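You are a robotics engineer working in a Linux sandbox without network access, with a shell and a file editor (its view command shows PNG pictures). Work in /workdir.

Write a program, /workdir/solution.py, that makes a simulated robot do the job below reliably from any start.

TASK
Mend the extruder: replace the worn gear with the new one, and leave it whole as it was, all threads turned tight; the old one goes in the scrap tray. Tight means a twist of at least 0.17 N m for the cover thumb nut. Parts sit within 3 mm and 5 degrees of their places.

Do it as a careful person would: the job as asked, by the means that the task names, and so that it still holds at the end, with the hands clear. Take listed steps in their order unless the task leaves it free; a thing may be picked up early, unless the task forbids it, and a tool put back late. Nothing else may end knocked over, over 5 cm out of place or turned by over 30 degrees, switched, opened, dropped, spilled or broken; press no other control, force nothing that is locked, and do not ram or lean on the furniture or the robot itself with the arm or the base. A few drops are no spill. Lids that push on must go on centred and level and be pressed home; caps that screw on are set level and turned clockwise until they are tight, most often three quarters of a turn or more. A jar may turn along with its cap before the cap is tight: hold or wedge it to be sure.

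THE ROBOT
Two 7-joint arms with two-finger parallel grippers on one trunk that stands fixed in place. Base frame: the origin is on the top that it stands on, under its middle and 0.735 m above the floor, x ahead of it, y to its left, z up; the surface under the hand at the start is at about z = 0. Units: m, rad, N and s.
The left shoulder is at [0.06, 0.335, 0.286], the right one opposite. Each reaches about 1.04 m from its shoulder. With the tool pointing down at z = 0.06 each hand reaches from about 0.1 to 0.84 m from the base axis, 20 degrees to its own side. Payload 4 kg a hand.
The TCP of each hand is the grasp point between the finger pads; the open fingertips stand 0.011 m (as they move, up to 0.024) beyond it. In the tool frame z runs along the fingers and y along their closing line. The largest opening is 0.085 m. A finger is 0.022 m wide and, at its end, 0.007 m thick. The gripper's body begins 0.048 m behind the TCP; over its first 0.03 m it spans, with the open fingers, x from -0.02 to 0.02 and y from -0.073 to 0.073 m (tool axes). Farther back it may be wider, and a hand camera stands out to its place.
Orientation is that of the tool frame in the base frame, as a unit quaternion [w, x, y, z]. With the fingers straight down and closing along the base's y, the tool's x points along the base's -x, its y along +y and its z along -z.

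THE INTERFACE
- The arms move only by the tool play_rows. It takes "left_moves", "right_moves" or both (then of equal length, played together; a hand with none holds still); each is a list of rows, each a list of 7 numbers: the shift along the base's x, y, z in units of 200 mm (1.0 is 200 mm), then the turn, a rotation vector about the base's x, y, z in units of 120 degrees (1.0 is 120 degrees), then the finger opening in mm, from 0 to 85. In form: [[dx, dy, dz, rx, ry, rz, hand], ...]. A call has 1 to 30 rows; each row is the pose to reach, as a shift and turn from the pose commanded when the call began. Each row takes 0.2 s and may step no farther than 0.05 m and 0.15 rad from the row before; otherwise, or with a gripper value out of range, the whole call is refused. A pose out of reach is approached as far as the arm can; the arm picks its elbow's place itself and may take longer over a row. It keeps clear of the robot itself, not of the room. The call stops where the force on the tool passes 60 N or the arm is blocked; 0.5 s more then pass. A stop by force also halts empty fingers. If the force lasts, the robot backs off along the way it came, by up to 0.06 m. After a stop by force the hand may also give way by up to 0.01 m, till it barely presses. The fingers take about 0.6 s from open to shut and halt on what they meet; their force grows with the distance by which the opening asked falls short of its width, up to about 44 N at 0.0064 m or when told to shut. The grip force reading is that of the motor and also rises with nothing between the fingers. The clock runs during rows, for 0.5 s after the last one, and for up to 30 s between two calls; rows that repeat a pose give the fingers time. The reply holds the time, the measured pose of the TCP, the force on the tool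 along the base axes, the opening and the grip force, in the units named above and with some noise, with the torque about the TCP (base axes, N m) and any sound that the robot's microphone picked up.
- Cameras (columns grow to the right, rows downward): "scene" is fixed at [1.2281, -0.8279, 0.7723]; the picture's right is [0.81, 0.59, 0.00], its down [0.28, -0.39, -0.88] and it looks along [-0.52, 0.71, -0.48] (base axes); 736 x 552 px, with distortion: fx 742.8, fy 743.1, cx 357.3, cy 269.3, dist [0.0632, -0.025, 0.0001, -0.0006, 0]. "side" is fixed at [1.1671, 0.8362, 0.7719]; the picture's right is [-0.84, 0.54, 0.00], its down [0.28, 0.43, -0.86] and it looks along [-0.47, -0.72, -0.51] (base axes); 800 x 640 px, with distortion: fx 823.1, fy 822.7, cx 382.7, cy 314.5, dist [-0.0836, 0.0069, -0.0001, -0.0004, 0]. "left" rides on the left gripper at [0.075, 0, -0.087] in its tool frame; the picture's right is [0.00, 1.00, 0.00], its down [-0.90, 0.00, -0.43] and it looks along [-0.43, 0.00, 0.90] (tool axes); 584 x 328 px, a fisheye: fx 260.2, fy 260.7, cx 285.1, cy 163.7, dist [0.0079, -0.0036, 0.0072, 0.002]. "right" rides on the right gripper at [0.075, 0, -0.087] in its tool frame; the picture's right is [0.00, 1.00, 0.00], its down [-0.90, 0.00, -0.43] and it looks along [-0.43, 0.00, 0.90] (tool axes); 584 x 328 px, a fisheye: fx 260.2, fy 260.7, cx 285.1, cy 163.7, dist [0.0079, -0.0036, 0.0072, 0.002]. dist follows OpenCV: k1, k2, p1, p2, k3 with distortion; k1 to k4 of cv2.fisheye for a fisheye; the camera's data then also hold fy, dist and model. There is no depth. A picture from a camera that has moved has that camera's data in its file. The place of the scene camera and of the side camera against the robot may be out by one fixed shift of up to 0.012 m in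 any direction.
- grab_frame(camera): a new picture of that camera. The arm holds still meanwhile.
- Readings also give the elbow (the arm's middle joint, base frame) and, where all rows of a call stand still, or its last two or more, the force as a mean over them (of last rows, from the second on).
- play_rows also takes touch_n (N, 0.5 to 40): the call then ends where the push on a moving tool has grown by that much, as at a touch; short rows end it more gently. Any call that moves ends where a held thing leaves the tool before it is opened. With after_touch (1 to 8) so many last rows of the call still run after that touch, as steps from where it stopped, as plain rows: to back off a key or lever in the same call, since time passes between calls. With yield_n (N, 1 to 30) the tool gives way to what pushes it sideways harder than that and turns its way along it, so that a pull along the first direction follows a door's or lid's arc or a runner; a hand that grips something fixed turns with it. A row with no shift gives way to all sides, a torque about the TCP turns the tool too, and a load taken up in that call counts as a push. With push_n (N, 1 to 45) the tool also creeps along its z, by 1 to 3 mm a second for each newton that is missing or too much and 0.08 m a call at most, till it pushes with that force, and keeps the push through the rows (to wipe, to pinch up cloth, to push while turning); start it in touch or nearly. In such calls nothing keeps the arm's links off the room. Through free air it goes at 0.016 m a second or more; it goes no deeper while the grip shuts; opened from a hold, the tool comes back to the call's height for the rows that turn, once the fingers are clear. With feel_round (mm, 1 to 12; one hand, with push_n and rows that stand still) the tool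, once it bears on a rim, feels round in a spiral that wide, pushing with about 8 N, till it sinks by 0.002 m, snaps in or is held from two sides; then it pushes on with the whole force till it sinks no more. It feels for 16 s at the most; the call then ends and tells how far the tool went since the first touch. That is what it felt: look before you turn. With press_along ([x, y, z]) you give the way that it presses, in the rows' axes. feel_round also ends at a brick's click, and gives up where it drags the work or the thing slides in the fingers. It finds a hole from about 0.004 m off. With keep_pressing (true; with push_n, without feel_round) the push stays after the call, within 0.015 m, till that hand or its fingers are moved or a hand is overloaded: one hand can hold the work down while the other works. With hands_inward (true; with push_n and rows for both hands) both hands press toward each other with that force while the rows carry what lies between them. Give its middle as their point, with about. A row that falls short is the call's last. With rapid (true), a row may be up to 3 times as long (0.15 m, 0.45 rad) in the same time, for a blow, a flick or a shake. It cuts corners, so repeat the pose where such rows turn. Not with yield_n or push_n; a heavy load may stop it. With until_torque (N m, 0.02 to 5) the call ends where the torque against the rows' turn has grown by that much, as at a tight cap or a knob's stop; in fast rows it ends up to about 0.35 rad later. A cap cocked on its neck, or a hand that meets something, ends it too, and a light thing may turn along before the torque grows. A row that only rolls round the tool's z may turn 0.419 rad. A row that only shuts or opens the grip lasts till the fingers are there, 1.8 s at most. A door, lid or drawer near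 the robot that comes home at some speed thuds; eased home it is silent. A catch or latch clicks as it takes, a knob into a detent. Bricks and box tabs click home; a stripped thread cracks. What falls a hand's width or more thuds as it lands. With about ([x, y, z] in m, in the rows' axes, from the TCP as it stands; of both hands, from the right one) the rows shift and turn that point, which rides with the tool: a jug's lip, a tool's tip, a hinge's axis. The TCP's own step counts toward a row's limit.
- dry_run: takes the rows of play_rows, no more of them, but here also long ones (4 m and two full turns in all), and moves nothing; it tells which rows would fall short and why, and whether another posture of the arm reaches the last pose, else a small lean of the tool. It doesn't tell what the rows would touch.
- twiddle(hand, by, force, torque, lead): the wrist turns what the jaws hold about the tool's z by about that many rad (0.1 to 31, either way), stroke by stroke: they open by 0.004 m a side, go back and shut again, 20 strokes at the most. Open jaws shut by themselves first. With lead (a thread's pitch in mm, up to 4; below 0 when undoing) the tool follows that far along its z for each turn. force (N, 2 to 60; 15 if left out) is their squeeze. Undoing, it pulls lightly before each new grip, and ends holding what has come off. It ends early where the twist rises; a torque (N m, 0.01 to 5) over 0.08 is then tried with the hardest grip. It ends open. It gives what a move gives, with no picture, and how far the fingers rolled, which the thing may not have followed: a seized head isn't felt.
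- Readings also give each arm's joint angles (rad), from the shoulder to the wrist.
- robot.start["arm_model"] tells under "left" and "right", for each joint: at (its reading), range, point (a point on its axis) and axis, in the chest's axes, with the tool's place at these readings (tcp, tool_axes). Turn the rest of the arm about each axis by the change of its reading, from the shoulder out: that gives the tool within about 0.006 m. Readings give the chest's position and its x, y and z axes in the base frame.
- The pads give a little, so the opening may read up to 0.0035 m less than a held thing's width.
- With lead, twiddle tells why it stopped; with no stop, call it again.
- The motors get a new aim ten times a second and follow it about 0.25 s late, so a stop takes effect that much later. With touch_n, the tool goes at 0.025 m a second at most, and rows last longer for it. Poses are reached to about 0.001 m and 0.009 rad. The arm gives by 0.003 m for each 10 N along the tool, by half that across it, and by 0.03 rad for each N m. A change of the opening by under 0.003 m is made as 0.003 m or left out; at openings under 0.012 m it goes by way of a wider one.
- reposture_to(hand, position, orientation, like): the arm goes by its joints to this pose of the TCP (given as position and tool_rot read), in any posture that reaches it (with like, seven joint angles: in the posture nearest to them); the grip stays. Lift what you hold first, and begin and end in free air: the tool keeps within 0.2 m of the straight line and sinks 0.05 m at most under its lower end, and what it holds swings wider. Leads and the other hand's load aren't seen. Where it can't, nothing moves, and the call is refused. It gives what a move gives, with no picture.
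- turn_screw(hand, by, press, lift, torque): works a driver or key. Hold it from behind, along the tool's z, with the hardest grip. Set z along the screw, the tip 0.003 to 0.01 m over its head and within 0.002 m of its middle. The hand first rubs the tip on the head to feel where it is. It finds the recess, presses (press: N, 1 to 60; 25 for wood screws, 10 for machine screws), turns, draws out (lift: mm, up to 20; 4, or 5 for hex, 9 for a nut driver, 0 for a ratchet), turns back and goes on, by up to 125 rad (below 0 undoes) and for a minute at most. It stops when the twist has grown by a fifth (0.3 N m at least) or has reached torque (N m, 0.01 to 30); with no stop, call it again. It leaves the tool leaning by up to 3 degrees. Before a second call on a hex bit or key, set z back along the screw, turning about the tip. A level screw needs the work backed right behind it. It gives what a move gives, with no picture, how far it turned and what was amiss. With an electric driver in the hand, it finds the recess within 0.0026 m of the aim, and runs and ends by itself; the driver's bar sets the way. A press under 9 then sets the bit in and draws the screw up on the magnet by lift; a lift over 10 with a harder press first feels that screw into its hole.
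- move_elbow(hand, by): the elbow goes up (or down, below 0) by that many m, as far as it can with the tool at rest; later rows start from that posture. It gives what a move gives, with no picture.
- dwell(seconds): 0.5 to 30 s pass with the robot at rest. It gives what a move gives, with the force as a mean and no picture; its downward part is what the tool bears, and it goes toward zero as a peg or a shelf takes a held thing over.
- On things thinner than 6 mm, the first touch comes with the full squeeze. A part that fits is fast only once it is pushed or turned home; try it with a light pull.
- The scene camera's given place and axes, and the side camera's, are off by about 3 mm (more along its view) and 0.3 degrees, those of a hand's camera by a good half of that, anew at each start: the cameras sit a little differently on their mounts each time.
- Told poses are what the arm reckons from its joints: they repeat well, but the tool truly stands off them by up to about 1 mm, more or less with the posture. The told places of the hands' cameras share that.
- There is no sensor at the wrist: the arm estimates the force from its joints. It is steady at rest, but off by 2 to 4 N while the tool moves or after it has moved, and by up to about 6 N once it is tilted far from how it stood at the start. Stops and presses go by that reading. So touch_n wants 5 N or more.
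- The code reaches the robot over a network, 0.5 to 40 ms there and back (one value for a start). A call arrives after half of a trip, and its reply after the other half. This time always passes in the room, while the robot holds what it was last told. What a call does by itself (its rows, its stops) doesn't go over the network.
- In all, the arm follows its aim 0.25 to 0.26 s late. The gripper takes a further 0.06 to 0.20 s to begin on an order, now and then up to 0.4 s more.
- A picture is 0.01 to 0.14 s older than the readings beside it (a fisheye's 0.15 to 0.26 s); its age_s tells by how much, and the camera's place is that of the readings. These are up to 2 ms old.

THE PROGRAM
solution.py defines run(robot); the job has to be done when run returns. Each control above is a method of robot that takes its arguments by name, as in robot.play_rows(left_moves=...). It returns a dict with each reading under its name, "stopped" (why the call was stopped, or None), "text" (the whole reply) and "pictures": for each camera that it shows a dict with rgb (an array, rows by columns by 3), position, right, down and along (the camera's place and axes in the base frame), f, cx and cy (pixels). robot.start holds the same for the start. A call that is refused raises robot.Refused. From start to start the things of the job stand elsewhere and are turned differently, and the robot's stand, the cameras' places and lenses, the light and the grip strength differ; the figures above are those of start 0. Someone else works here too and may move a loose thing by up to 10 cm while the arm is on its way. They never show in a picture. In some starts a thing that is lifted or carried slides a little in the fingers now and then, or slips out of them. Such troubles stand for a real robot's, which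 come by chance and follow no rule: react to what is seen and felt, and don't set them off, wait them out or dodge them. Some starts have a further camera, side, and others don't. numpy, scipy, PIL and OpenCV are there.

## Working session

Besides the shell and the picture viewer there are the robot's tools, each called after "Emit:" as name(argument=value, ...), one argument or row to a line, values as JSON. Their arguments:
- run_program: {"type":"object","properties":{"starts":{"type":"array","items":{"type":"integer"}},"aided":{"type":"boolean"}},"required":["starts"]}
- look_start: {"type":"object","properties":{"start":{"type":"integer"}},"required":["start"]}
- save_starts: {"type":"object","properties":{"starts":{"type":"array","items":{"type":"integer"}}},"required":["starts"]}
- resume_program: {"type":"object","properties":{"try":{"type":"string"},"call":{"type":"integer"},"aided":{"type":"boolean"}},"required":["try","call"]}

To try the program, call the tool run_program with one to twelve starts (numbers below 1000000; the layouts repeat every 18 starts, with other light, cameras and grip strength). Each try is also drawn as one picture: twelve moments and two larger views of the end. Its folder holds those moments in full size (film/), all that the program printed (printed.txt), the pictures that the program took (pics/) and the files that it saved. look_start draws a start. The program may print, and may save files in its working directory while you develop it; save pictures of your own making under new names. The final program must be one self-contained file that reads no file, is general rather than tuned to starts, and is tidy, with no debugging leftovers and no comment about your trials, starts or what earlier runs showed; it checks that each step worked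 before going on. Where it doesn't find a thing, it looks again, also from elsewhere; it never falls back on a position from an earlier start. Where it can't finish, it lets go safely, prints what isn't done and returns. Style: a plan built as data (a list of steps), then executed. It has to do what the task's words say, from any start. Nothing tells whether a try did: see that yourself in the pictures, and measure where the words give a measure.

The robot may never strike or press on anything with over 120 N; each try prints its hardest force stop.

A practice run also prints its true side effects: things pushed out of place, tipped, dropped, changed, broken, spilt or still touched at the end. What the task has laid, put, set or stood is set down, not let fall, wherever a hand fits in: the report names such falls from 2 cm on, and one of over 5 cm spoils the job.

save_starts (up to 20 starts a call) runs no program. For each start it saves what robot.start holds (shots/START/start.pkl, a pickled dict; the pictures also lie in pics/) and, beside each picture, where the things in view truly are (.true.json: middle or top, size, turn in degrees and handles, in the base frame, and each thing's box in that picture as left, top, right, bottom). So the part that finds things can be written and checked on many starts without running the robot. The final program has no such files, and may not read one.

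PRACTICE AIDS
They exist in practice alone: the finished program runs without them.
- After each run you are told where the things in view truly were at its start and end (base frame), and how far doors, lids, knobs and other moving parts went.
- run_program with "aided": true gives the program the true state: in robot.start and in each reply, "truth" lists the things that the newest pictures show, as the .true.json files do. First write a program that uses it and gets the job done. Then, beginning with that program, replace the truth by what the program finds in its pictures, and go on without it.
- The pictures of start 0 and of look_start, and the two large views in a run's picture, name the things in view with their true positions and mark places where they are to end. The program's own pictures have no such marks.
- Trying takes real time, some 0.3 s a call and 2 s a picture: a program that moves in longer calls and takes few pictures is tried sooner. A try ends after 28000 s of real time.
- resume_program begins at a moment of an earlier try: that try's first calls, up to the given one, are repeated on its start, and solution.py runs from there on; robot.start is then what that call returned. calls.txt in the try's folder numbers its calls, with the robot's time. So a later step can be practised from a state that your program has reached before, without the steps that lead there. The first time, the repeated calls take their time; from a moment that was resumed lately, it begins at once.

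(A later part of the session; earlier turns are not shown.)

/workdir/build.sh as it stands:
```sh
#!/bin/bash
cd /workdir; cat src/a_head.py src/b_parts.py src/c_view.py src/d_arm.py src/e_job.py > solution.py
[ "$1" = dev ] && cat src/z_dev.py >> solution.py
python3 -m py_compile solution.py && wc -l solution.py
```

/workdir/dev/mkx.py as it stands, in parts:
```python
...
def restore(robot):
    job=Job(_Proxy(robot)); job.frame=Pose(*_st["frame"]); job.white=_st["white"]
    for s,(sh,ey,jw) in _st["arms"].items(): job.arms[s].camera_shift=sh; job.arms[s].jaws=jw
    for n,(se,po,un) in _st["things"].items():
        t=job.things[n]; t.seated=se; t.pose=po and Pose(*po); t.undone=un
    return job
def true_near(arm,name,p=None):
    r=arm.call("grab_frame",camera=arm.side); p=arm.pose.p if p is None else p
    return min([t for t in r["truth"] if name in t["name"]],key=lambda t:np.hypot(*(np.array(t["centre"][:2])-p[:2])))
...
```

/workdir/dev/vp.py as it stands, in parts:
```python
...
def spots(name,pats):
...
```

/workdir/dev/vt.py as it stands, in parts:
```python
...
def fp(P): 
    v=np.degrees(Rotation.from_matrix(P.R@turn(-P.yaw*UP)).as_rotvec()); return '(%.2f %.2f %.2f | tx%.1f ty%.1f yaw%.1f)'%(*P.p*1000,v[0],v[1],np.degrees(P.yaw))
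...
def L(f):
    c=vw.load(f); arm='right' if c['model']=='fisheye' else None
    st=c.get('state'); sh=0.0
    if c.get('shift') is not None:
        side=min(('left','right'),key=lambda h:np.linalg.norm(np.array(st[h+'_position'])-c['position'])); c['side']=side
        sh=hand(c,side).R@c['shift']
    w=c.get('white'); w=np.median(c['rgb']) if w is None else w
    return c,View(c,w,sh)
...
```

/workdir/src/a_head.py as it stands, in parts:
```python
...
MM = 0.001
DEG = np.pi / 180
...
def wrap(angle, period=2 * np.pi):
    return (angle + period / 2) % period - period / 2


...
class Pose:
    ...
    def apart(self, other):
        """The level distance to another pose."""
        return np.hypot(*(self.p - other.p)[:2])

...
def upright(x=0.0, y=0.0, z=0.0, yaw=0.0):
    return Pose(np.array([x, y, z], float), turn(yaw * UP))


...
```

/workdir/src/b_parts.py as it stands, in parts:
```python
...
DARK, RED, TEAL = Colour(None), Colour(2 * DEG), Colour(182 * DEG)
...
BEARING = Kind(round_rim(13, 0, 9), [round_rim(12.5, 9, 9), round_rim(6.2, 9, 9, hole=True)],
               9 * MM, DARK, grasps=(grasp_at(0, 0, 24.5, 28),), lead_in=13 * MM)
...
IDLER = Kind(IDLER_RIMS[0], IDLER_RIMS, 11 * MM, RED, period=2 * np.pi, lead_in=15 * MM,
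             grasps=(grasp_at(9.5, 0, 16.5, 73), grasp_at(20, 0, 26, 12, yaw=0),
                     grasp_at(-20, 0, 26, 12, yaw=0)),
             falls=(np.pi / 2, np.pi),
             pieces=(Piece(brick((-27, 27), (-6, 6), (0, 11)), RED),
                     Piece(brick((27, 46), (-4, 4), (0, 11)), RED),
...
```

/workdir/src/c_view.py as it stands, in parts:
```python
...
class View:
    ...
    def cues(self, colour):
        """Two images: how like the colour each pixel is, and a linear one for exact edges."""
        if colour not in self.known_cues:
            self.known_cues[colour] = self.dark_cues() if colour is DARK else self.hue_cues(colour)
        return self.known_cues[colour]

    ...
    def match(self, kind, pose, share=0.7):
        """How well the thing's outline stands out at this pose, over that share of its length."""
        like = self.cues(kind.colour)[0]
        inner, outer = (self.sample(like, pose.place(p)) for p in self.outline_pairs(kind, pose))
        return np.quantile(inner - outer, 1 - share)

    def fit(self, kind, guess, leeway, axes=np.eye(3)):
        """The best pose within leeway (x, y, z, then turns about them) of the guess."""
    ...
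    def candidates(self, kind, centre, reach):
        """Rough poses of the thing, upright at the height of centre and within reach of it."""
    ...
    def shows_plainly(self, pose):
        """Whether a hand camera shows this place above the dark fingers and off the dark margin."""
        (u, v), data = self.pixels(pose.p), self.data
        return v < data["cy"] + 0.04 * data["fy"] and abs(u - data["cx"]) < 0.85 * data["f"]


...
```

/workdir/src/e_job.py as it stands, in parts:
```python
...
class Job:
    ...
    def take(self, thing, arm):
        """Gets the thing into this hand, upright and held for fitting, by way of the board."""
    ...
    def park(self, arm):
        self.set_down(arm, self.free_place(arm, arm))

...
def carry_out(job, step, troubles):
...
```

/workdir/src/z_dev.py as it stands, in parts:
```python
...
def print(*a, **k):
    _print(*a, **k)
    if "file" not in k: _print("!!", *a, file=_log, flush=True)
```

```bash
cd /workdir; dev/lg 023_start0 0 130 190 | grep -v "glide\|roll<travel\|PIC"
```

```text
STEP get first nut call 0
      fit 0.13 (473.4 -172.3 11.0) yaw0.1
      fit 0.27 (476.3 -168.7 11.0) yaw97.9
      fit 0.50 (488.6 -166.5 11.0) yaw0.1
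    = examine first nut True posture 2 (488.6 -166.5 11.0) yaw0.1 rough (488.3 -165.2 11.0) yaw0.1 TRUE cover thumb nut (488.0 -167.0 18.0) tilt 180
    = best_grasp 0 (488.6 -166.5 35.0) yaw-104.9 room 8
      fit 0.08 (473.6 -170.9 11.0) yaw0.1
      fit 0.27 (477.0 -168.3 11.0) yaw98.2
      fit 0.52 (488.2 -166.3 11.0) yaw0.1
    = examine first nut True posture 2 (488.2 -166.3 11.0) yaw0.1 rough (488.6 -166.5 11.0) yaw0.1 TRUE cover thumb nut (488.0 -167.0 18.0) tilt 180
  #27 r feel_down {7} (487.7 -166.3 34.6) yaw-105.0 F(-0 -2 1) Tz-0.08 o=38.4/0 w=0.50 ez=0.59 
    = feel_down short -0.4
  #28 r set_jaws<close_on  (488.0 -166.3 34.9) yaw-105.0 F(-0 -2 1) Tz-0.07 o=24.3/44 w=0.50 ez=0.59 
    = free_place (-97.7 32.3 11.0) yaw0.0
  #34 r feel_down {6} (472.7 -37.1 44.3) yaw-89.8 F(0 -1 0) Tz-0.02 o=24.3/44 w=0.52 ez=0.56 
  #35 r feel_down {6} (472.8 -36.9 35.1) yaw-89.8 F(-0 -1 2) Tz-0.02 o=24.3/44 w=0.51 ez=0.56 ['row 8: TOUCH']
    = feel_down short 0.2
  #36 r set_jaws<let_go  (472.9 -36.9 35.0) yaw-89.8 F(-0 -1 1) Tz-0.03 o=39.3/0 w=0.51 ez=0.56 
      fit 0.07 (472.8 -36.5 11.0) yaw15.2
      fit 0.25 (461.0 -36.7 11.0) yaw90.7
      fit 0.53 (472.5 -36.5 11.0) yaw15.2
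    = examine first nut True posture 2 (472.5 -36.5 11.0) yaw15.2 rough (473.0 -36.8 11.0) yaw15.2 TRUE cover thumb nut (473.0 -38.0 18.0) tilt 180
  #51 r feel_down {7} (472.9 -28.9 47.2) yaw-89.8 tilt35.1 F(-2 0 -1) Tz0.28 o=39.3/0 w=0.27 ez=0.44 
  #52 r feel_down {7} (472.6 -28.9 37.4) yaw-89.8 tilt35.1 F(-0 -0 0) Tz0.14 o=39.3/0 w=0.26 ez=0.43 
    = feel_down short 0.2
  #53 r set_jaws<close_on  (472.6 -28.9 37.3) yaw-89.8 tilt35.1 F(-0 -0 0) Tz0.12 o=0.0/33 w=0.26 ez=0.43 
!! get first nut: the fingers did not get hold of the fallen first nut
  #54 r set_jaws<recover  (472.6 -28.9 37.3) yaw-89.8 tilt35.1 F(-1 0 0) Tz0.15 o=30.0/0 w=0.26 ez=0.43 
    = best_grasp 0 (472.5 -36.5 35.0) yaw-89.8 room 18
      fit 0.00 (459.5 -45.4 11.0) yaw15.2
      fit 0.00 (459.5 -45.0 11.0) yaw-1.9
      fit 0.00 (465.7 -41.3 11.0) yaw15.2
    = examine first nut False posture 2 (472.5 -36.5 11.0) yaw15.2 rough (472.5 -36.5 11.0) yaw15.2
      fit 0.12 (449.4 14.7 11.0) yaw0.1
      fit 0.33 (450.0 14.6 11.0) yaw93.2
      fit 0.47 (461.6 15.3 11.0) yaw0.1
    = examine first nut True posture 2 (461.6 15.3 11.0) yaw0.1 rough (464.2 14.8 11.0) yaw0.1 TRUE cover thumb nut (462.0 14.0 18.0) tilt 180
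    = best_grasp 0 (461.6 15.3 35.0) yaw-89.9 room 29
      fit 0.11 (448.0 14.5 11.0) yaw0.1
      fit 0.31 (449.9 15.8 11.0) yaw88.3
      fit 0.48 (462.0 15.4 11.0) yaw0.1
    = examine first nut True posture 2 (462.0 15.4 11.0) yaw0.1 rough (461.6 15.3 11.0) yaw0.1 TRUE cover thumb nut (462.0 14.0 18.0) tilt 180
  #94 r feel_down {7} (462.0 15.3 34.6) yaw-89.7 F(-0 -0 0) Tz0.08 o=38.7/0 w=0.08 ez=0.45 
    = feel_down short -0.4
  #95 r set_jaws<close_on  (461.7 15.3 34.9) yaw-90.2 F(-0 -2 0) Tz0.04 o=24.0/44 w=0.07 ez=0.45 
    = free_place (-107.7 82.3 11.0) yaw0.0
  #100 r feel_down {6} (462.2 13.3 44.4) yaw-90.2 F(-1 -1 1) Tz0.08 o=24.0/43 w=0.09 ez=0.46 
  #101 r feel_down {6} (462.4 13.4 35.0) yaw-90.2 F(-1 -2 0) Tz-0.07 o=24.0/43 w=0.08 ez=0.46 ['row 8: TOUCH']
    = feel_down short 0.1
  #102 r set_jaws<let_go  (462.4 13.4 35.0) yaw-90.2 F(-0 -2 -0) Tz-0.07 o=39.3/0 w=0.08 ez=0.46 
      fit 0.11 (448.6 12.9 11.0) yaw0.1
      fit 0.32 (449.6 12.7 11.0) yaw89.9
      fit 0.48 (462.1 13.1 11.0) yaw0.1
    = examine first nut True posture 2 (462.1 13.1 11.0) yaw0.1 rough (462.6 13.5 11.0) yaw0.1 TRUE cover thumb nut (462.0 12.0 18.0) tilt 180
  #117 r feel_down {7} (461.9 2.6 44.1) yaw-90.0 tilt55.0 F(2 -1 -3) Tz0.16 o=38.7/0 w=0.39 ez=0.29 
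  #118 r feel_down {7} (461.7 2.6 34.6) yaw-90.0 tilt55.0 F(3 -1 -2) Tz0.25 o=38.7/0 w=0.39 ez=0.29 
    = feel_down short 0.4
  #119 r set_jaws<close_on  (461.6 2.6 34.6) yaw-90.0 tilt55.0 F(2 -2 -2) Tz0.23 o=24.0/44 w=0.39 ez=0.29 
  #122 r feel_down {7} (462.0 31.1 43.7) yaw-89.9 tilt34.9 F(-3 -0 0) Tz0.33 o=24.0/44 w=0.28 ez=0.39 
  #123 r feel_down {7} (462.2 31.6 37.0) yaw-89.9 tilt34.9 F(-3 -1 0) Tz0.25 o=24.0/44 w=0.28 ez=0.39 ['row 8: TOUCH']
  #124 r feel_down {7} (462.2 31.7 37.0) yaw-89.9 tilt34.9 F(-3 -1 -0) Tz0.20 o=24.0/43 w=0.28 ez=0.39 ['row 3: TOUCH']
    = feel_down short 2.8
  #125 r set_jaws<turn_over  (462.2 31.7 37.0) yaw-89.9 tilt34.9 F(-3 -1 -1) Tz0.18 o=38.7/0 w=0.28 ez=0.39 
```

```bash
cd /workdir; dev/lg 023_start0 44 54 190;  dev/lg 023_start0 126 215 190 | grep -v "glide\|roll<travel\|PIC"; ls runs/023_start0 runs/023_start0/film; head -c 1500 runs/023_start0/printed.txt
```

```text
  #44 PIC p012 right
  #45 r roll<travel  (452.7 -36.8 168.2) yaw89.4 F(-2 1 -2) Tz0.00 o=39.3/0 w=-1.50 ez=0.55 
  #46 r glide  (472.8 -16.8 167.7) yaw90.0 F(-0 -0 0) Tz-0.02 o=39.3/0 w=-1.54 ez=0.54 
  #47 PIC p013 right
      fit 0.07 (472.8 -36.5 11.0) yaw15.2
      fit 0.25 (461.0 -36.7 11.0) yaw90.7
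      fit 0.53 (472.5 -36.5 11.0) yaw15.2
    = examine first nut True posture 2 (472.5 -36.5 11.0) yaw15.2 rough (473.0 -36.8 11.0) yaw15.2 TRUE cover thumb nut (473.0 -38.0 18.0) tilt 180
  #48 r roll<travel  (472.8 -16.6 167.4) yaw-89.0 F(0 -2 0) Tz-0.05 o=39.3/0 w=0.33 ez=0.55 
  #49 r glide  (472.9 -28.3 168.4) yaw-89.8 tilt35.1 F(-1 -1 -1) Tz0.13 o=39.3/0 w=0.36 ez=0.49 
  #50 r glide  (472.4 -28.7 82.4) yaw-89.8 tilt35.1 F(-1 -1 1) Tz0.13 o=39.3/0 w=0.29 ez=0.46 
  #51 r feel_down {7} (472.9 -28.9 47.2) yaw-89.8 tilt35.1 F(-2 0 -1) Tz0.28 o=39.3/0 w=0.27 ez=0.44 
  #52 r feel_down {7} (472.6 -28.9 37.4) yaw-89.8 tilt35.1 F(-0 -0 0) Tz0.14 o=39.3/0 w=0.26 ez=0.43 
    = feel_down short 0.2
  #53 r set_jaws<close_on  (472.6 -28.9 37.3) yaw-89.8 tilt35.1 F(-0 -0 0) Tz0.12 o=0.0/33 w=0.26 ez=0.43 
!! get first nut: the fingers did not get hold of the fallen first nut
  #54 r set_jaws<recover  (472.6 -28.9 37.3) yaw-89.8 tilt35.1 F(-1 0 0) Tz0.15 o=30.0/0 w=0.26 ez=0.43 
      fit 0.37 (460.2 15.4 11.0) yaw0.1
      fit 0.49 (460.1 13.7 11.0) yaw175.3
      fit 0.27 (460.7 16.3 11.0) yaw0.1
    = examine first nut True posture 1 (460.1 13.7 11.0) yaw175.3 rough (462.1 13.1 11.0) yaw0.1 TRUE cover thumb nut (461.0 15.0 23.0) tilt 90
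    = best_grasp 0 (460.1 13.7 42.3) yaw-94.7 room 33
      fit 0.37 (459.9 15.6 11.0) yaw175.3
      fit 0.50 (460.2 13.6 11.0) yaw-178.8
      fit 0.28 (460.7 17.0 11.0) yaw175.3
    = examine first nut True posture 1 (460.2 13.6 11.0) yaw-178.8 rough (460.1 13.7 11.0) yaw175.3 TRUE cover thumb nut (461.0 15.0 23.0) tilt 90
  #152 r feel_down {7} (460.5 13.4 42.1) yaw-88.7 F(-1 0 1) Tz0.05 o=38.7/0 w=0.14 ez=0.47 
    = feel_down short -0.2
  #153 r set_jaws<close_on  (460.5 13.4 42.1) yaw-88.7 F(-1 0 1) Tz0.04 o=24.3/43 w=0.14 ez=0.47 
    = free_place (-107.7 79.0 11.0) yaw180.0
  #158 r feel_down {6} (463.2 9.8 52.0) yaw-89.8 F(-0 -2 0) Tz0.03 o=24.3/44 w=0.13 ez=0.48 
  #159 r feel_down {6} (463.0 9.5 42.3) yaw-89.7 F(-0 -1 0) Tz-0.01 o=24.3/44 w=0.12 ez=0.48 ['row 8: TOUCH']
    = feel_down short 0.2
  #160 r set_jaws<let_go  (463.0 9.5 42.2) yaw-89.7 F(0 -1 -0) Tz-0.01 o=38.7/0 w=0.12 ez=0.48 
      fit 0.39 (463.4 11.3 11.0) yaw-179.8
      fit 0.52 (463.5 9.8 11.0) yaw175.9
      fit 0.29 (463.9 13.0 11.0) yaw-179.8
    = examine first nut True posture 1 (463.5 9.8 11.0) yaw175.9 rough (462.8 9.7 11.0) yaw-179.8 TRUE cover thumb nut (464.0 11.0 23.0) tilt 90
  #175 r feel_down {7} (462.3 -4.3 43.7) yaw-94.1 tilt55.1 F(1 -3 -1) Tz0.10 o=38.7/0 w=0.29 ez=0.38 
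  #176 r feel_down {7} (462.2 -4.5 34.3) yaw-93.9 tilt55.1 F(2 -1 -1) Tz0.06 o=38.7/0 w=0.29 ez=0.37 
    = feel_down short 0.1
  #177 r set_jaws<close_on  (462.2 -4.5 34.4) yaw-93.9 tilt55.1 F(2 -2 -1) Tz0.04 o=24.0/44 w=0.29 ez=0.37 
  #180 r feel_down {7} (464.5 20.2 44.1) yaw-94.2 tilt35.1 F(-2 1 -0) Tz0.20 o=24.0/44 w=0.27 ez=0.40 
  #181 r feel_down {7} (464.6 20.5 37.1) yaw-94.2 tilt35.1 F(-0 -0 0) Tz0.07 o=24.0/44 w=0.27 ez=0.40 ['row 8: TOUCH']
  #182 r feel_down {7} (464.8 20.6 37.1) yaw-94.2 tilt35.1 F(-1 -0 0) Tz0.07 o=24.0/44 w=0.27 ez=0.40 ['row 4: TOUCH']
    = feel_down short 2.9
  #183 r set_jaws<turn_over  (464.8 20.5 37.0) yaw-94.2 tilt35.1 F(-1 -0 0) Tz0.13 o=38.7/0 w=0.27 ez=0.40 
      fit 0.71 (463.9 9.7 11.0) yaw175.9
      fit 0.39 (466.2 9.9 11.0) yaw90.8
      fit 0.24 (463.3 10.0 11.0) yaw175.9
    = examine first nut True posture 0 (463.9 9.7 11.0) yaw175.9 rough (463.5 9.8 11.0) yaw175.9 TRUE cover thumb nut (464.0 9.0 18.0) tilt 0
    = best_grasp 0 (463.9 9.7 36.5) yaw-94.1 room 29
    = spot first nut r20 (464.9 10.1 11.0) yaw175.9 m1.50
  #199 r feel_down {7} (464.7 9.8 36.4) yaw-93.9 F(-1 -1 -0) Tz0.10 o=38.7/0 w=0.13 ez=0.50 
    = feel_down short -0.1
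  #200 r set_jaws<close_on  (464.7 9.8 36.4) yaw-93.9 F(-1 -1 0) Tz0.10 o=24.0/44 w=0.13 ez=0.50 
  #201 r take_loose  (465.0 10.2 36.0) yaw-93.9 F(-6 -6 20) Tz0.05 o=24.0/44 w=0.13 ez=0.50 
      truth in hand cover thumb nut (0.6 0.2 -25.2) tilt 0
    = grip_seen first nut depth0 (0.4 -0.1 -25.0) yaw-90.2
    = free_place (-107.8 82.2 11.0) yaw0.0
      truth in hand cover thumb nut (0.9 -0.1 -24.6) tilt 0
  #207 r feel_down {6} (462.7 13.2 45.9) yaw-89.8 F(-0 -0 1) Tz0.06 o=24.0/44 w=0.19 ez=0.50 
  #208 r feel_down {6} (462.7 13.5 35.9) yaw-89.8 F(0 -1 2) Tz-0.03 o=24.0/44 w=0.19 ez=0.50 ['row 8: TOUCH']
    = feel_down short -0.1
  #209 r set_jaws<let_go  (462.7 13.5 35.8) yaw-89.8 F(1 -1 1) Tz-0.03 o=38.7/0 w=0.19 ez=0.50 
    = spot first nut r20 (463.1 13.1 11.0) yaw180.0 m1.50
!! True
!! {'name': 'cover thumb nut', 'centre': [0.462, 0.012, 0.018], 'size': [0.025, 0.025, 0.014], 'yaw': -45.0, 'tilt': 0, 'foot_top_z': [0.011, 0.025]}
runs/023_start0:
calls.txt
film
film.png
log.txt
p001.pkl
p002.pkl
p003.pkl
p004.pkl
p005.pkl
p006.pkl
p007.pkl
p008.pkl
p009.pkl
p010.pkl
p011.pkl
p012.pkl
p013.pkl
p014.pkl
p015.pkl
p016.pkl
p017.pkl
p018.pkl
p019.pkl
p020.pkl
p021.pkl
p022.pkl
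p023.pkl
p024.pkl
p025.pkl
p026.pkl
p027.pkl
p028.pkl
p029.pkl
p030.pkl
p031.pkl
p032.pkl
p033.pkl
p034.pkl
p035.pkl
p036.pkl
p037.pkl
p038.pkl
p039.pkl
p040.pkl
p041.pkl
p042.pkl
p043.pkl
p044.pkl
p045.pkl
p046.pkl
p047.pkl
p048.pkl
p049.pkl
p050.pkl
pics
printed.txt
solution.py
state000.pk

runs/023_start0/film:
00_0s.png
01_25s.png
02_43s.png
03_73s.png
04_105s.png
05_138s.png
06_164s.png
07_206s.png
08_256s.png
09_317s.png
10_371s.png
11_447s.png
get first nut: the fingers did not get hold of the fallen first nut
True
{'name': 'cover thumb nut', 'centre': [0.462, 0.012, 0.018], 'size': [0.025, 0.025, 0.014], 'yaw': -45.0, 'tilt': 0, 'foot_top_z': [0.011, 0.025]}
```

View /workdir/runs/023_start0/film.png

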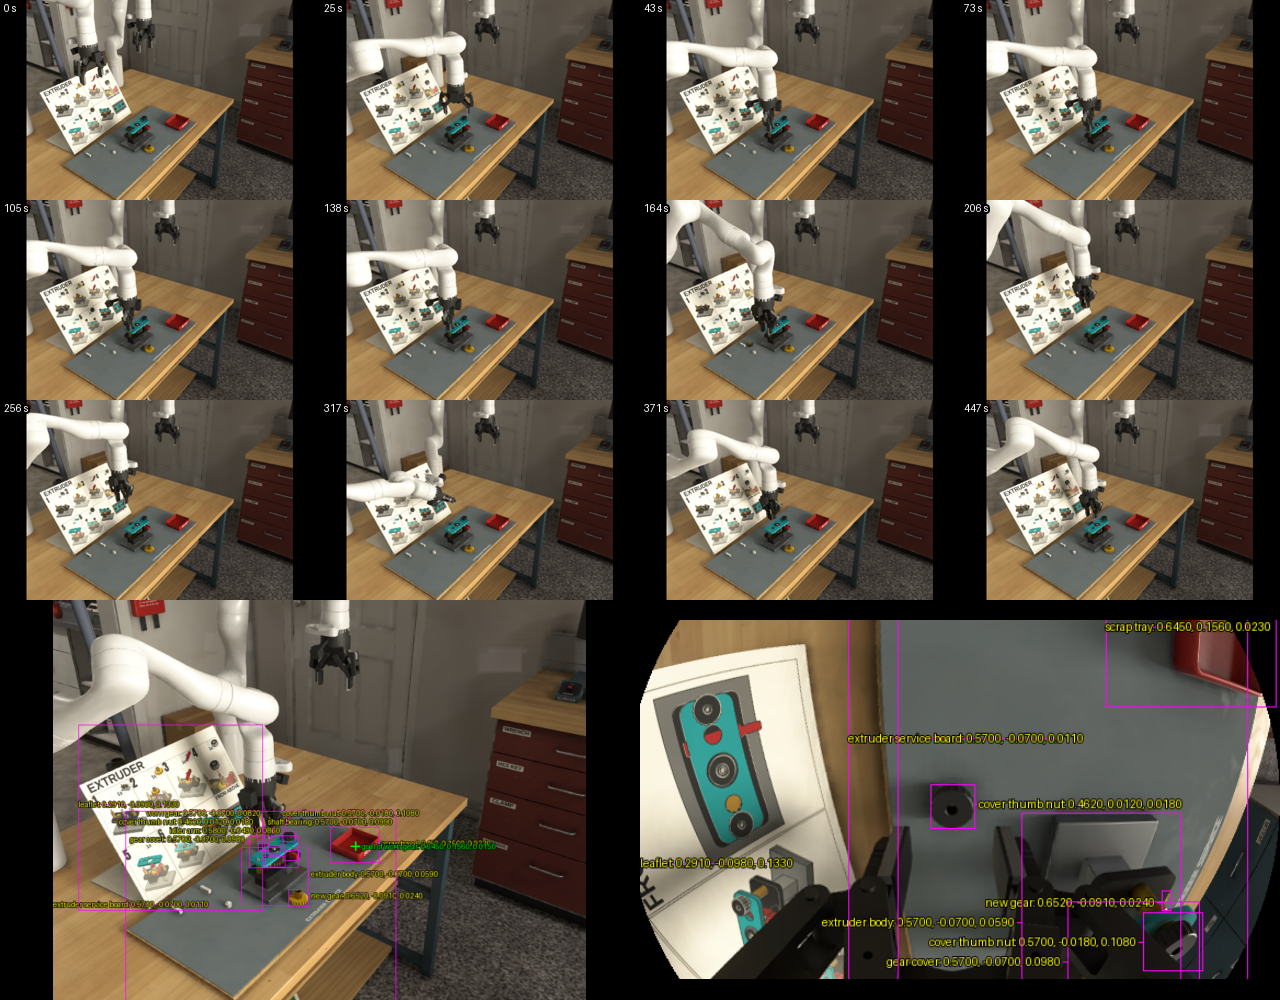

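```bash
cd /workdir; cat > dev/x.py <<'EOF'
def run(robot):
    job = restore(robot); nut = job.things["first nut"]; nut.lost = True; nut.seated = False; nut.pose = upright(0.612, -0.189, 0.14); nut.undone = 40
    troubles = (Setback, robot.Refused)
    def get(job, thing): job.take(thing, job.right); job.park(job.right)
    print(carry_out(job, (get, "first nut"), troubles))
    print(true_near(job.right, "nut"))
EOF
python3 dev/mkx.py 019_start13 22 13 dev/x.py
```

```text
1477 solution.py
```

Emit:
resume_program(
  try="019_start13",
  call=86,
  aided=true,
)

```text
start 13: the program ran to its end; ended at 277 s after 90 calls; force stops 0; side effects: none; picture: runs/024_start13/film.png
truly, at the start (base frame, m): new gear middle [0.466, -0.094, 0.024], turned 59.0 degrees; idler arm middle [0.579, -0.049, 0.086], turned 90.0 degrees; shaft bearing middle [0.57, -0.07, 0.099], turned 90.0 degrees; gear cover middle [0.57, -0.07, 0.098], turned 90.0 degrees; cover thumb nut middle [0.57, -0.122, 0.108], turned 90.0 degrees; cover thumb nut middle [0.57, -0.018, 0.108], turned 90.0 degrees; worn gear middle [0.57, -0.07, 0.082], turned 90.0 degrees; extruder scrap top [0.473, 0.095, 0.015], turned -152.0 degrees; scrap tray middle [0.473, 0.095, 0.023], turned -152.0 degrees; leaflet middle [0.269, -0.09, 0.133], turned 97.0 degrees; extruder body middle [0.57, -0.07, 0.059], turned 90.0 degrees; extruder service board middle [0.57, -0.07, 0.011], turned 90.0 degrees
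truly, at the end (base frame, m): new gear middle [0.466, -0.094, 0.024], turned 60.0 degrees; idler arm middle [0.579, -0.05, 0.086], turned 90.0 degrees; shaft bearing middle [0.57, -0.071, 0.099], turned 90.0 degrees; gear cover middle [0.57, -0.071, 0.098], turned 90.0 degrees; cover thumb nut middle [0.542, -0.288, 0.018], turned -133.0 degrees; cover thumb nut middle [0.57, -0.019, 0.108], turned 90.0 degrees; worn gear middle [0.57, -0.071, 0.082], turned 90.0 degrees; extruder scrap top [0.473, 0.095, 0.015], turned -152.0 degrees; extruder body middle [0.57, -0.071, 0.059], turned 90.0 degrees; extruder service board middle [0.57, -0.07, 0.011], turned 90.0 degrees; leaflet middle [0.269, -0.09, 0.133], turned 97.0 degrees; scrap tray middle [0.473, 0.095, 0.023], turned -152.0 degrees
True
{'name': 'cover thumb nut', 'centre': [0.542, -0.288, 0.018], 'size': [0.025, 0.025, 0.014], 'yaw': -133.0, 'tilt': 0, 'foot_top_z': [0.011, 0.025]}
```

```bash
cd /workdir; dev/lg 024_start13 0 400 170 | grep "^!!\|fit \|examine\|spot\|free_pl"; dev/lg 019_start3 203 210; cat > dev/x.py <<'EOF'
def run(robot):
    job = restore(robot); g = job.things["worn gear"]; g.lost = True; g.seated = False; g.pose = upright(0.476, 0.072, 0.14)
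    troubles = (Setback, robot.Refused)
    print(carry_out(job, (Job.scrap, "worn gear"), troubles))
    print(true_near(job.right, "worn"))
EOF
python3 dev/mkx.py 019_start3 202 3 dev/x.py
```

```text
      fit 0.56 (501.5 -153.3 11.0) yaw-0.1
      fit 0.65 (500.8 -153.2 11.0) yaw85.7
      fit 0.32 (502.6 -153.7 11.0) yaw-0.1
    = examine first nut True posture 1 (500.8 -153.2 11.0) yaw85.7 rough (501.6 -154.5 11.0) yaw-0.1 TRUE cover thumb nut (504.0 -154.0 23.0) tilt 90
      fit 0.57 (501.5 -153.5 11.0) yaw85.7
      fit 0.66 (500.9 -153.6 11.0) yaw86.1
      fit 0.32 (503.0 -153.7 11.0) yaw85.7
    = examine first nut True posture 1 (500.9 -153.6 11.0) yaw86.1 rough (500.8 -153.2 11.0) yaw85.7 TRUE cover thumb nut (504.0 -154.0 23.0) tilt 90
    = free_place (-27.7 -221.0 11.0) yaw180.0
      fit 0.43 (540.8 -289.6 11.0) yaw179.8
      fit 0.54 (540.9 -291.2 11.0) yaw172.5
      fit 0.32 (541.2 -288.8 11.0) yaw179.8
    = examine first nut True posture 1 (540.9 -291.2 11.0) yaw172.5 rough (541.7 -291.3 11.0) yaw179.8 TRUE cover thumb nut (542.0 -289.0 23.0) tilt 90
      fit 0.76 (540.0 -291.1 11.0) yaw172.5
      fit 0.44 (542.6 -291.0 11.0) yaw90.0
      fit 0.27 (539.9 -290.9 11.0) yaw172.5
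    = examine first nut True posture 0 (540.0 -291.1 11.0) yaw172.5 rough (540.9 -291.2 11.0) yaw172.5 TRUE cover thumb nut (541.0 -291.0 18.0) tilt 0
    = spot first nut r20 (540.7 -292.3 11.0) yaw172.5 m1.44
    = free_place (-27.8 -217.8 11.0) yaw0.0
    = spot first nut r20 (541.6 -287.9 11.0) yaw-179.9 m1.44
!! True
!! {'name': 'cover thumb nut', 'centre': [0.542, -0.288, 0.018], 'size': [0.025, 0.025, 0.014], 'yaw': -133.0, 'tilt': 0, 'foot_top_z': [0.011, 0.025]}
  #203 r glide  (521.0 -22.7 167.6) yaw-90.6 F(0 -0 -1) Tz0.07 o=30.0/0 w=0.99 ez=0.61 
  #204 r glide  (521.1 -22.8 133.3) yaw-90.6 F(0 0 0) Tz0.00 o=30.0/0 w=1.00 ez=0.60 
  #205 r feel_down {8} (521.2 -22.6 103.5) yaw-90.6 F(0 1 0) Tz0.12 o=30.0/0 w=1.00 ez=0.59 
    = feel_down short -0.0
  #206 r set_jaws<close_on  (521.2 -22.7 103.4) yaw-90.6 F(0 1 0) Tz0.10 o=15.9/40 w=1.00 ez=0.59 
  #207 r take_seated {20} (521.1 -22.4 145.6) yaw-90.6 F(0 1 -3) Tz0.03 o=15.9/40 w=1.00 ez=0.60 
  #208 r glide  (520.3 -22.4 168.0) yaw-90.6 F(1 -0 -1) Tz0.07 o=15.9/40 w=0.99 ez=0.61 
  #209 r glide  (476.3 71.9 181.2) yaw-90.6 F(1 -0 -0) Tz0.04 o=0.0/33 w=0.81 ez=0.60 ['heard: thud', 'row 4: the held thing left the tool
!! scrap worn gear: the worn gear slipped out of the fingers
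  #210 r set_jaws<recover  (476.3 71.8 181.1) yaw-90.6 F(1 -0 -0) Tz0.05 o=30.0/0 w=0.81 ez=0.60 
1477 solution.py
```

Emit:
resume_program(
  try="019_start3",
  call=211,
  aided=true,
)

```text
start 3: the program ran to its end; ended at 505 s after 99 calls; force stops 0; side effects: none; picture: runs/025_start3/film.png
truly, at the start (base frame, m): new gear middle [0.417, 0.028, 0.024], turned 160.0 degrees; idler arm middle [0.529, 0.001, 0.086], turned 90.0 degrees; shaft bearing middle [0.52, -0.02, 0.099], turned 90.0 degrees; gear cover middle [0.52, -0.02, 0.098], turned 90.0 degrees; cover thumb nut middle [0.52, -0.072, 0.108], turned 90.0 degrees; cover thumb nut middle [0.52, 0.032, 0.108], turned 90.0 degrees; worn gear middle [0.52, -0.02, 0.082], turned 90.0 degrees; extruder scrap top [0.446, 0.157, 0.015], turned -82.0 degrees; extruder body middle [0.52, -0.02, 0.059], turned 90.0 degrees; scrap tray middle [0.446, 0.157, 0.023], turned -82.0 degrees; leaflet middle [0.225, -0.001, 0.133], turned 82.0 degrees; extruder service board middle [0.52, -0.02, 0.011], turned 90.0 degrees
truly, at the end (base frame, m): new gear middle [0.417, 0.028, 0.024], turned 160.0 degrees; idler arm middle [0.516, -0.183, 0.017], turned 89.0 degrees; shaft bearing middle [0.423, -0.047, 0.016], turned 90.0 degrees; gear cover middle [0.411, -0.179, 0.023], turned 89.0 degrees; cover thumb nut middle [0.562, -0.138, 0.018], turned 152.0 degrees; cover thumb nut middle [0.621, 0.107, 0.018], turned -134.0 degrees; worn gear middle [0.447, 0.158, 0.028], turned 29.0 degrees; extruder scrap top [0.446, 0.157, 0.015], turned -82.0 degrees; scrap tray middle [0.446, 0.157, 0.023], turned -82.0 degrees; extruder body middle [0.521, -0.022, 0.059], turned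 89.0 degrees; extruder service board middle [0.52, -0.02, 0.011], turned 90.0 degrees; leaflet middle [0.225, -0.001, 0.133], turned 82.0 degrees
scrap worn gear: the right hand could not reach its aim
True
{'name': 'worn gear', 'centre': [0.447, 0.158, 0.028], 'size': [0.043, 0.043, 0.025], 'yaw': 29.0, 'tilt': 0, 'foot_top_z': [0.015, 0.04]}
```

```bash
cd /workdir; dev/lg 025_start3 0 400 200 | grep -B1 "^!!" | head; dev/lg 025_start3 0 400 170 | grep "^!!\|fit \|examine\|spot\|free_pl\|feel_down\|close_on"
```

```text
  #57 r feel_down {7} (632.0 -50.8 38.3) yaw-92.3 tilt34.5 F(-1 2 2) Tz0.33 o=42.3/40 w=0.94 ez=0.29 ['right hand out of reach, approached as far as the arm can: row 3 (row 3: joint 4 at its end (1 is
!! scrap worn gear: the right hand could not reach its aim
--
    = spot tray r20 (447.2 156.7 11.0) yaw-82.2 m1.00
!! True
  #99 PIC p025 right
!! {'name': 'worn gear', 'centre': [0.447, 0.158, 0.028], 'size': [0.043, 0.043, 0.025], 'yaw': 29.0, 'tilt': 0, 'foot_top_z': [0.015, 0.04]}
      fit 0.68 (469.6 76.0 11.0) yaw-0.8
      fit 0.86 (469.8 78.3 11.0) yaw-170.4
      fit 0.68 (470.3 76.9 11.0) yaw-0.8
    = examine worn gear True posture 1 (469.8 78.3 11.0) yaw-170.4 rough (468.5 73.9 11.0) yaw-0.8 TRUE worn gear (470.0 73.0 25.0) tilt 128
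      fit 0.69 (469.6 75.4 11.0) yaw-170.4
      fit 0.87 (470.0 78.5 11.0) yaw-169.2
      fit 0.69 (470.4 77.0 11.0) yaw-170.4
    = examine worn gear True posture 1 (470.0 78.5 11.0) yaw-169.2 rough (469.8 78.3 11.0) yaw-170.4 TRUE worn gear (470.0 73.0 25.0) tilt 128
  #27 r feel_down {7} (470.3 78.6 47.4) yaw-79.1 F(-1 0 1) Tz0.15 o=56.8/0 w=0.31 ez=0.44 
    = feel_down short -0.1
  #28 r set_jaws<close_on  (470.3 78.5 47.4) yaw-79.1 F(-1 0 1) Tz0.15 o=42.8/40 w=0.31 ez=0.44 
    = free_place (111.2 -28.5 11.0) yaw180.0
  #34 r feel_down {6} (632.6 -52.9 56.9) yaw-90.8 F(-0 0 -0) Tz0.39 o=42.8/40 w=0.59 ez=0.42 
  #35 r feel_down {6} (632.9 -52.6 47.4) yaw-90.8 F(-1 1 1) Tz0.29 o=42.8/39 w=0.59 ez=0.41 ['row 8: TOUCH']
    = feel_down short -0.0
      fit 0.67 (632.7 -55.6 11.0) yaw179.1
      fit 0.85 (633.7 -52.5 11.0) yaw177.8
      fit 0.69 (633.8 -53.8 11.0) yaw179.1
    = examine worn gear True posture 1 (633.7 -52.5 11.0) yaw177.8 rough (632.7 -52.5 11.0) yaw179.1 TRUE worn gear (632.0 -58.0 25.0) tilt 129
  #51 r feel_down {7} (633.1 -58.0 43.0) yaw-92.2 tilt55.0 F(-0 3 -1) Tz-0.02 o=56.4/0 w=1.07 ez=0.26 
  #52 r feel_down {7} (633.0 -57.9 33.6) yaw-92.2 tilt55.0 F(1 2 0) Tz0.16 o=56.4/0 w=1.09 ez=0.25 
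    = feel_down short 0.4
  #53 r set_jaws<close_on  (633.9 -57.9 33.3) yaw-92.3 tilt54.9 F(1 3 -1) Tz0.20 o=42.3/40 w=1.09 ez=0.25 
  #56 r feel_down {7} (632.4 -51.0 42.0) yaw-92.4 tilt34.4 F(-0 1 0) Tz0.28 o=42.3/40 w=0.95 ez=0.30 
  #57 r feel_down {7} (632.0 -50.8 38.3) yaw-92.3 tilt34.5 F(-1 2 2) Tz0.33 o=42.3/40 w=0.94 ez=0.29 ['right hand out of reach, approached as far as the arm can: row 3 (r
!! scrap worn gear: the right hand could not reach its aim
      fit 0.83 (633.1 -46.9 11.0) yaw177.8
      fit 0.71 (635.2 -45.9 11.0) yaw122.9
      fit 0.69 (633.9 -48.1 11.0) yaw177.8
    = examine worn gear True posture 0 (633.1 -46.9 11.0) yaw177.8 rough (633.7 -52.5 11.0) yaw177.8 TRUE worn gear (633.0 -47.0 24.0) tilt 0
    = spot worn gear r20 (633.2 -47.6 11.0) yaw-177.3 m1.00
  #79 r feel_down {7} (632.9 -47.7 45.5) yaw-87.4 F(-1 1 0) Tz0.09 o=30.0/0 w=0.73 ez=0.45 
    = feel_down short 0.0
  #80 r set_jaws<close_on  (632.9 -47.7 45.8) yaw-87.4 F(-0 1 1) Tz0.04 o=15.6/40 w=0.73 ez=0.45 
    = spot tray r20 (446.4 157.0 11.0) yaw-82.1 m1.00
    = spot tray r20 (447.1 156.6 11.0) yaw-82.2 m1.00
  #91 r feel_down {6} (446.3 156.9 59.7) yaw-136.0 F(0 0 -0) Tz0.08 o=15.2/39 w=-0.51 ez=0.49 
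  #92 r feel_down {6} (447.0 156.8 49.8) yaw-136.0 F(-2 0 2) Tz0.17 o=15.2/40 w=-0.51 ez=0.48 ['row 8: TOUCH']
    = feel_down short -0.0
    = spot worn gear r20 (449.9 154.2 15.0) yaw127.7 m1.00
    = spot tray r20 (447.2 156.7 11.0) yaw-82.2 m1.00
!! True
!! {'name': 'worn gear', 'centre': [0.447, 0.158, 0.028], 'size': [0.043, 0.043, 0.025], 'yaw': 29.0, 'tilt': 0, 'foot_top_z': [0.015, 0.04]}
```

```bash
cd /workdir; cat > /tmp/t1.py <<'EOF'
exec(open('/workdir/dev/vp.py').read())
rng=np.random.default_rng(0)
S=spots('idler',['018','020','021'])
print(len(S))
res=[]
for d,pic,P,r in S:
    if '1001' in d or not os.path.exists(f'{d}/{pic}.pkl'): continue
    c,v=L(f'{d}/{pic}.pkl')
    centre=upright(*(P.p+[*rng.uniform(-.05,.05,2),0]),rng.uniform(-3,3))
    cand=[q for q in v.candidates(IDLER,centre,(.11,.11)) if q.apart(P)<.04][:4]
    leeway=[5*MM,5*MM,0,0,0,6*DEG]
    ps=[v.fit(IDLER,q,leeway) for q in cand]
    m=[v.match(IDLER,q) for q in ps]; ok=[abs(wrap(q.yaw-P.yaw))<.3 and q.apart(P)<.004 for q in ps]
    b=int(np.argmax(m))
    print(d[5:],pic,' '.join(f"{x:.2f}{'*' if o else ''}" for x,o in zip(m,ok)),'' if ok[b] else 'WRONG', end=' | ')
EOF
timeout 570 python3 /tmp/t1.py; for s in 368 373; do grep -n -B3 -A3 "spot .* None" runs/021_start$s/log.txt | grep spot; done
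```

```text
70
018_start180 p019 1.00* 1.00  | 018_start180 p035 1.00* 1.00  | 018_start181 p019 1.00* 1.00  | 018_start181 p035 1.00* 1.00  | 018_start183 p019 1.00* 1.00  | 018_start183 p033 1.00* 1.00  | 018_start185 p020 1.00* 1.00  | 018_start185 p036 1.00* 1.00  | 018_start187 p019 1.00* 1.00  | 018_start187 p036 1.00* 1.00  | 018_start188 p019 1.00* 1.00  | 018_start188 p035 1.00* 1.00  | 018_start189 p020 1.00* 1.00  | 018_start189 p032 1.00* 1.00  | 018_start190 p019 1.00* 1.00  | 018_start190 p031 1.00*  | 018_start191 p019 1.00* 1.00  | 018_start191 p032 1.00* 1.00  | 018_start193 p019 1.00* 1.00  | 018_start193 p031 1.00* 1.00  | 020_start360 p019 1.00* 1.00  | 020_start360 p035 1.00* 1.00  | 020_start361 p019 1.00* 1.00  | 020_start361 p036 1.00* 1.00  | 020_start362 p019 1.00* 1.00  | 020_start362 p039 1.00* 1.00  | 020_start363 p044 1.00* 1.00  | 020_start363 p055 1.00* 1.00  | 020_start364 p019 1.00* 1.00  | 020_start364 p035 1.00* 0.48  | 020_start365 p019 1.00* 1.00  | 020_start365 p036 1.00* 1.00  | 020_start366 p019 1.00* 1.00  | 020_start366 p035 1.00* 1.00  | 020_start372 p019 1.00* 1.00  | 020_start372 p032 1.00* 1.00  | 020_start374 p019 1.00* 1.00  | 020_start374 p034 1.00* 1.00  | 020_start375 p018 1.00* 1.00  | 020_start375 p034 1.00* 1.00  | 020_start376 p020 1.00* 1.00  | 020_start376 p036 1.00* 1.00  | 020_start377 p019 1.00* 1.00  | 020_start377 p032 1.00* 1.00  | 021_start1002 p019 1.00* 1.00  | 021_start1002 p032 1.00* 1.00  | 021_start1003 p020 1.00* 1.00  | 021_start1003 p031 1.00* 1.00  | 021_start1004 p019 1.00* 1.00  | 021_start1004 p035 1.00* 1.00  | 021_start1005 p019 1.00* 1.00  | 021_start1005 p036 1.00* 1.00  | 021_start1006 p019 1.00* 1.00  | 021_start1006 p036 1.00* 1.00  | 021_start367 p019 1.00* 1.00  | 021_start367 p035 1.00*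  | 021_start368 p020 1.00* 1.00  | 021_start368 p036 1.00* 1.00  | 021_start369 p019 1.00* 1.00  | 021_start369 p042 1.00* 1.00  | 021_start370 p019 1.00* 1.00  | 021_start370 p030 1.00* 1.00  | 021_start370 p031 1.00* 1.00  | 021_start370 p032 1.00* 1.00  | 021_start371 p019 1.00* 1.00  | 021_start371 p031 1.00* 1.00  | 021_start373 p019 1.00* 1.00  | 021_start373 p031 1.00* 1.00  | 239:    = spot bearing r20 None
240:    = spot bearing r110 None
355:    = spot bearing r20 None
356-    = spot bearing r110 (486.5 7.5 11.0) yaw0.2 tilt0.0 m1.19
```

```bash
cd /workdir; sed -i 's/m=\[v.match(IDLER,q) for q in ps\]/m=[v.match(IDLER,q)+v.match(IDLER,q,.9) for q in ps]/; s/print(d\[5:\],pic,/print(/' /tmp/t1.py; timeout 570 python3 /tmp/t1.py; dev/lg 021_start368 0 999 150 | grep -n -B6 -A12 "bearing r20 None" | cut -c1-150
```

```text
70
2.00* 1.00  | 2.00* 1.00  | 2.00* 1.00  | 2.00* 1.00  | 2.00* 1.00  | 2.00* 1.00  | 2.00* 1.03  | 2.00* 1.00  | 2.00* 1.00  | 2.00* 1.00  | 2.00* 1.00  | 2.00* 1.00  | 2.00* 1.00  | 2.00* 1.00  | 2.00* 1.00  | 2.00*  | 2.00* 1.01  | 2.00* 1.00  | 2.00* 1.00  | 2.00* 1.00  | 2.00* 1.00  | 2.00* 1.00  | 2.00* 1.00  | 2.00* 1.00  | 2.00* 1.00  | 2.00* 1.00  | 2.00* 1.00  | 2.00* 1.00  | 2.00* 1.00  | 2.00* 0.48  | 2.00* 1.02  | 2.00* 1.01  | 2.00* 1.00  | 2.00* 1.00  | 2.00* 1.00  | 2.00* 1.00  | 2.00* 1.00  | 2.00* 1.00  | 2.00* 1.01  | 2.00* 1.01  | 2.00* 1.00  | 2.00* 1.00  | 2.00* 1.00  | 2.00* 1.23  | 2.00* 1.00  | 2.00* 1.02  | 2.00* 1.00  | 2.00* 1.00  | 2.00* 1.00  | 2.00* 1.00  | 2.00* 1.00  | 2.00* 1.00  | 2.00* 1.00  | 2.00* 1.00  | 2.00* 1.00  | 2.00*  | 2.00* 1.00  | 2.00* 1.08  | 2.00* 1.00  | 2.00* 1.00  | 2.00* 1.06  | 2.00* 1.00  | 2.00* 1.70  | 2.00* 1.00  | 2.00* 1.00  | 2.00* 1.00  | 2.00* 1.00  | 2.00* 1.00  | 233-  #188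 r feel_down {6} (473.9 -118.1 45.4) yaw-90.0 F(1 -1 1) Tz0.07 o=28.1/45 w=1.07 ez=0.60 
234-  #189 r feel_down {6} (474.1 -118.5 35.6) yaw-90.0 F(-1 -2 0) Tz-0.11 o=28.1/44 w=1.07 ez=0.60 ['row 8: TOUCH']
235-    = feel_down short 0.1
236-  #190 r set_jaws<let_go  (474.1 -118.5 35.5) yaw-90.0 F(-1 -2 -0) Tz-0.09 o=41.6/0 w=1.07 ez=0.60 
237-  #191 r glide  (474.7 -118.5 80.2) yaw-90.1 F(-1 0 2) Tz-0.06 o=41.6/0 w=1.07 ez=0.62 
238-  #192 PIC p017 right
239:    = spot bearing r20 None
240-    = spot bearing r110 None
241-  #193 r glide  (474.4 -118.1 168.2) yaw-90.6 F(0 0 0) Tz0.05 o=41.6/0 w=1.05 ez=0.65 
242-  #194 r glide  (474.0 -138.9 200.4) yaw-90.2 F(-0 1 -1) Tz-0.06 o=41.6/0 w=1.10 ez=0.66 
243-  #195 PIC p018 right
244-    = spot bearing r330 (474.2 -118.2 11.0) yaw-0.1 m0.78
245-STEP remove idler call 195
246-  #196 r glide  (581.0 -95.4 167.6) yaw-90.0 F(-1 -1 0) Tz0.00 o=85.1/0 w=1.13 ez=0.60 
247-  #197 r glide  (580.6 -95.3 126.4) yaw-90.0 F(-0 1 -0) Tz-0.07 o=85.1/0 w=1.13 ez=0.59 
248-  #198 r feel_down {8} (580.4 -95.5 96.2) yaw-90.0 F(-0 -0 2) Tz0.02 o=85.1/0 w=1.12 ez=0.57 
249-    = feel_down short -0.3
250-  #199 r set_jaws<close_on  (580.4 -95.2 96.4) yaw-90.0 F(-1 -0 2) Tz-0.06 o=72.9/44 w=1.13 ez=0.57 
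251-  #200 r take_seated {20} (580.3 -95.4 116.1) yaw-90.0 F(-1 -0 -1) Tz-0.11 o=72.9/45 w=1.13 ez=0.58 
```

```bash
cd /workdir; cat > /tmp/t2.py <<'EOF'
exec(open('/workdir/dev/vp.py').read())
ims=[]
for f in ('p017','p018'):
    c,v=L(f'runs/021_start368/{f}.pkl'); P=upright(.4742,-.1182,.011)
    like=v.cues(DARK)[0]
    cand=v.candidates(BEARING,P,(.02,.02)); print([fp(q) for q in cand], v.match(BEARING,P), v.match(BEARING,v.fit(BEARING,P,[.005,.005,0,0,0,0])), v.shows_plainly(P))
    ims.append(np.hstack([vw.gam(c['rgb']),np.dstack([np.uint8(np.clip(like/1.5,0,1)*255)]*3)]))
cv2.imwrite('v/a.png',np.vstack(ims)[...,::-1])
EOF
python3 /tmp/t2.py; grep "spot bearing" runs/021_start368/log.txt
```

```text
['(472.20 -114.20 11.00 | tx0.0 ty0.0 yaw0.0)'] 0.38765305 0.40781438 True
['(472.20 -116.20 11.00 | tx0.0 ty0.0 yaw0.0)', '(454.20 -116.20 11.00 | tx0.0 ty0.0 yaw0.0)'] 0.77497727 0.77186656 True
    = spot bearing r20 None
    = spot bearing r110 None
    = spot bearing r330 (474.2 -118.2 11.0) yaw-0.1 tilt0.0 m0.78
    = spot bearing r20 (474.3 -117.7 11.0) yaw-0.1 tilt0.0 m0.63
```

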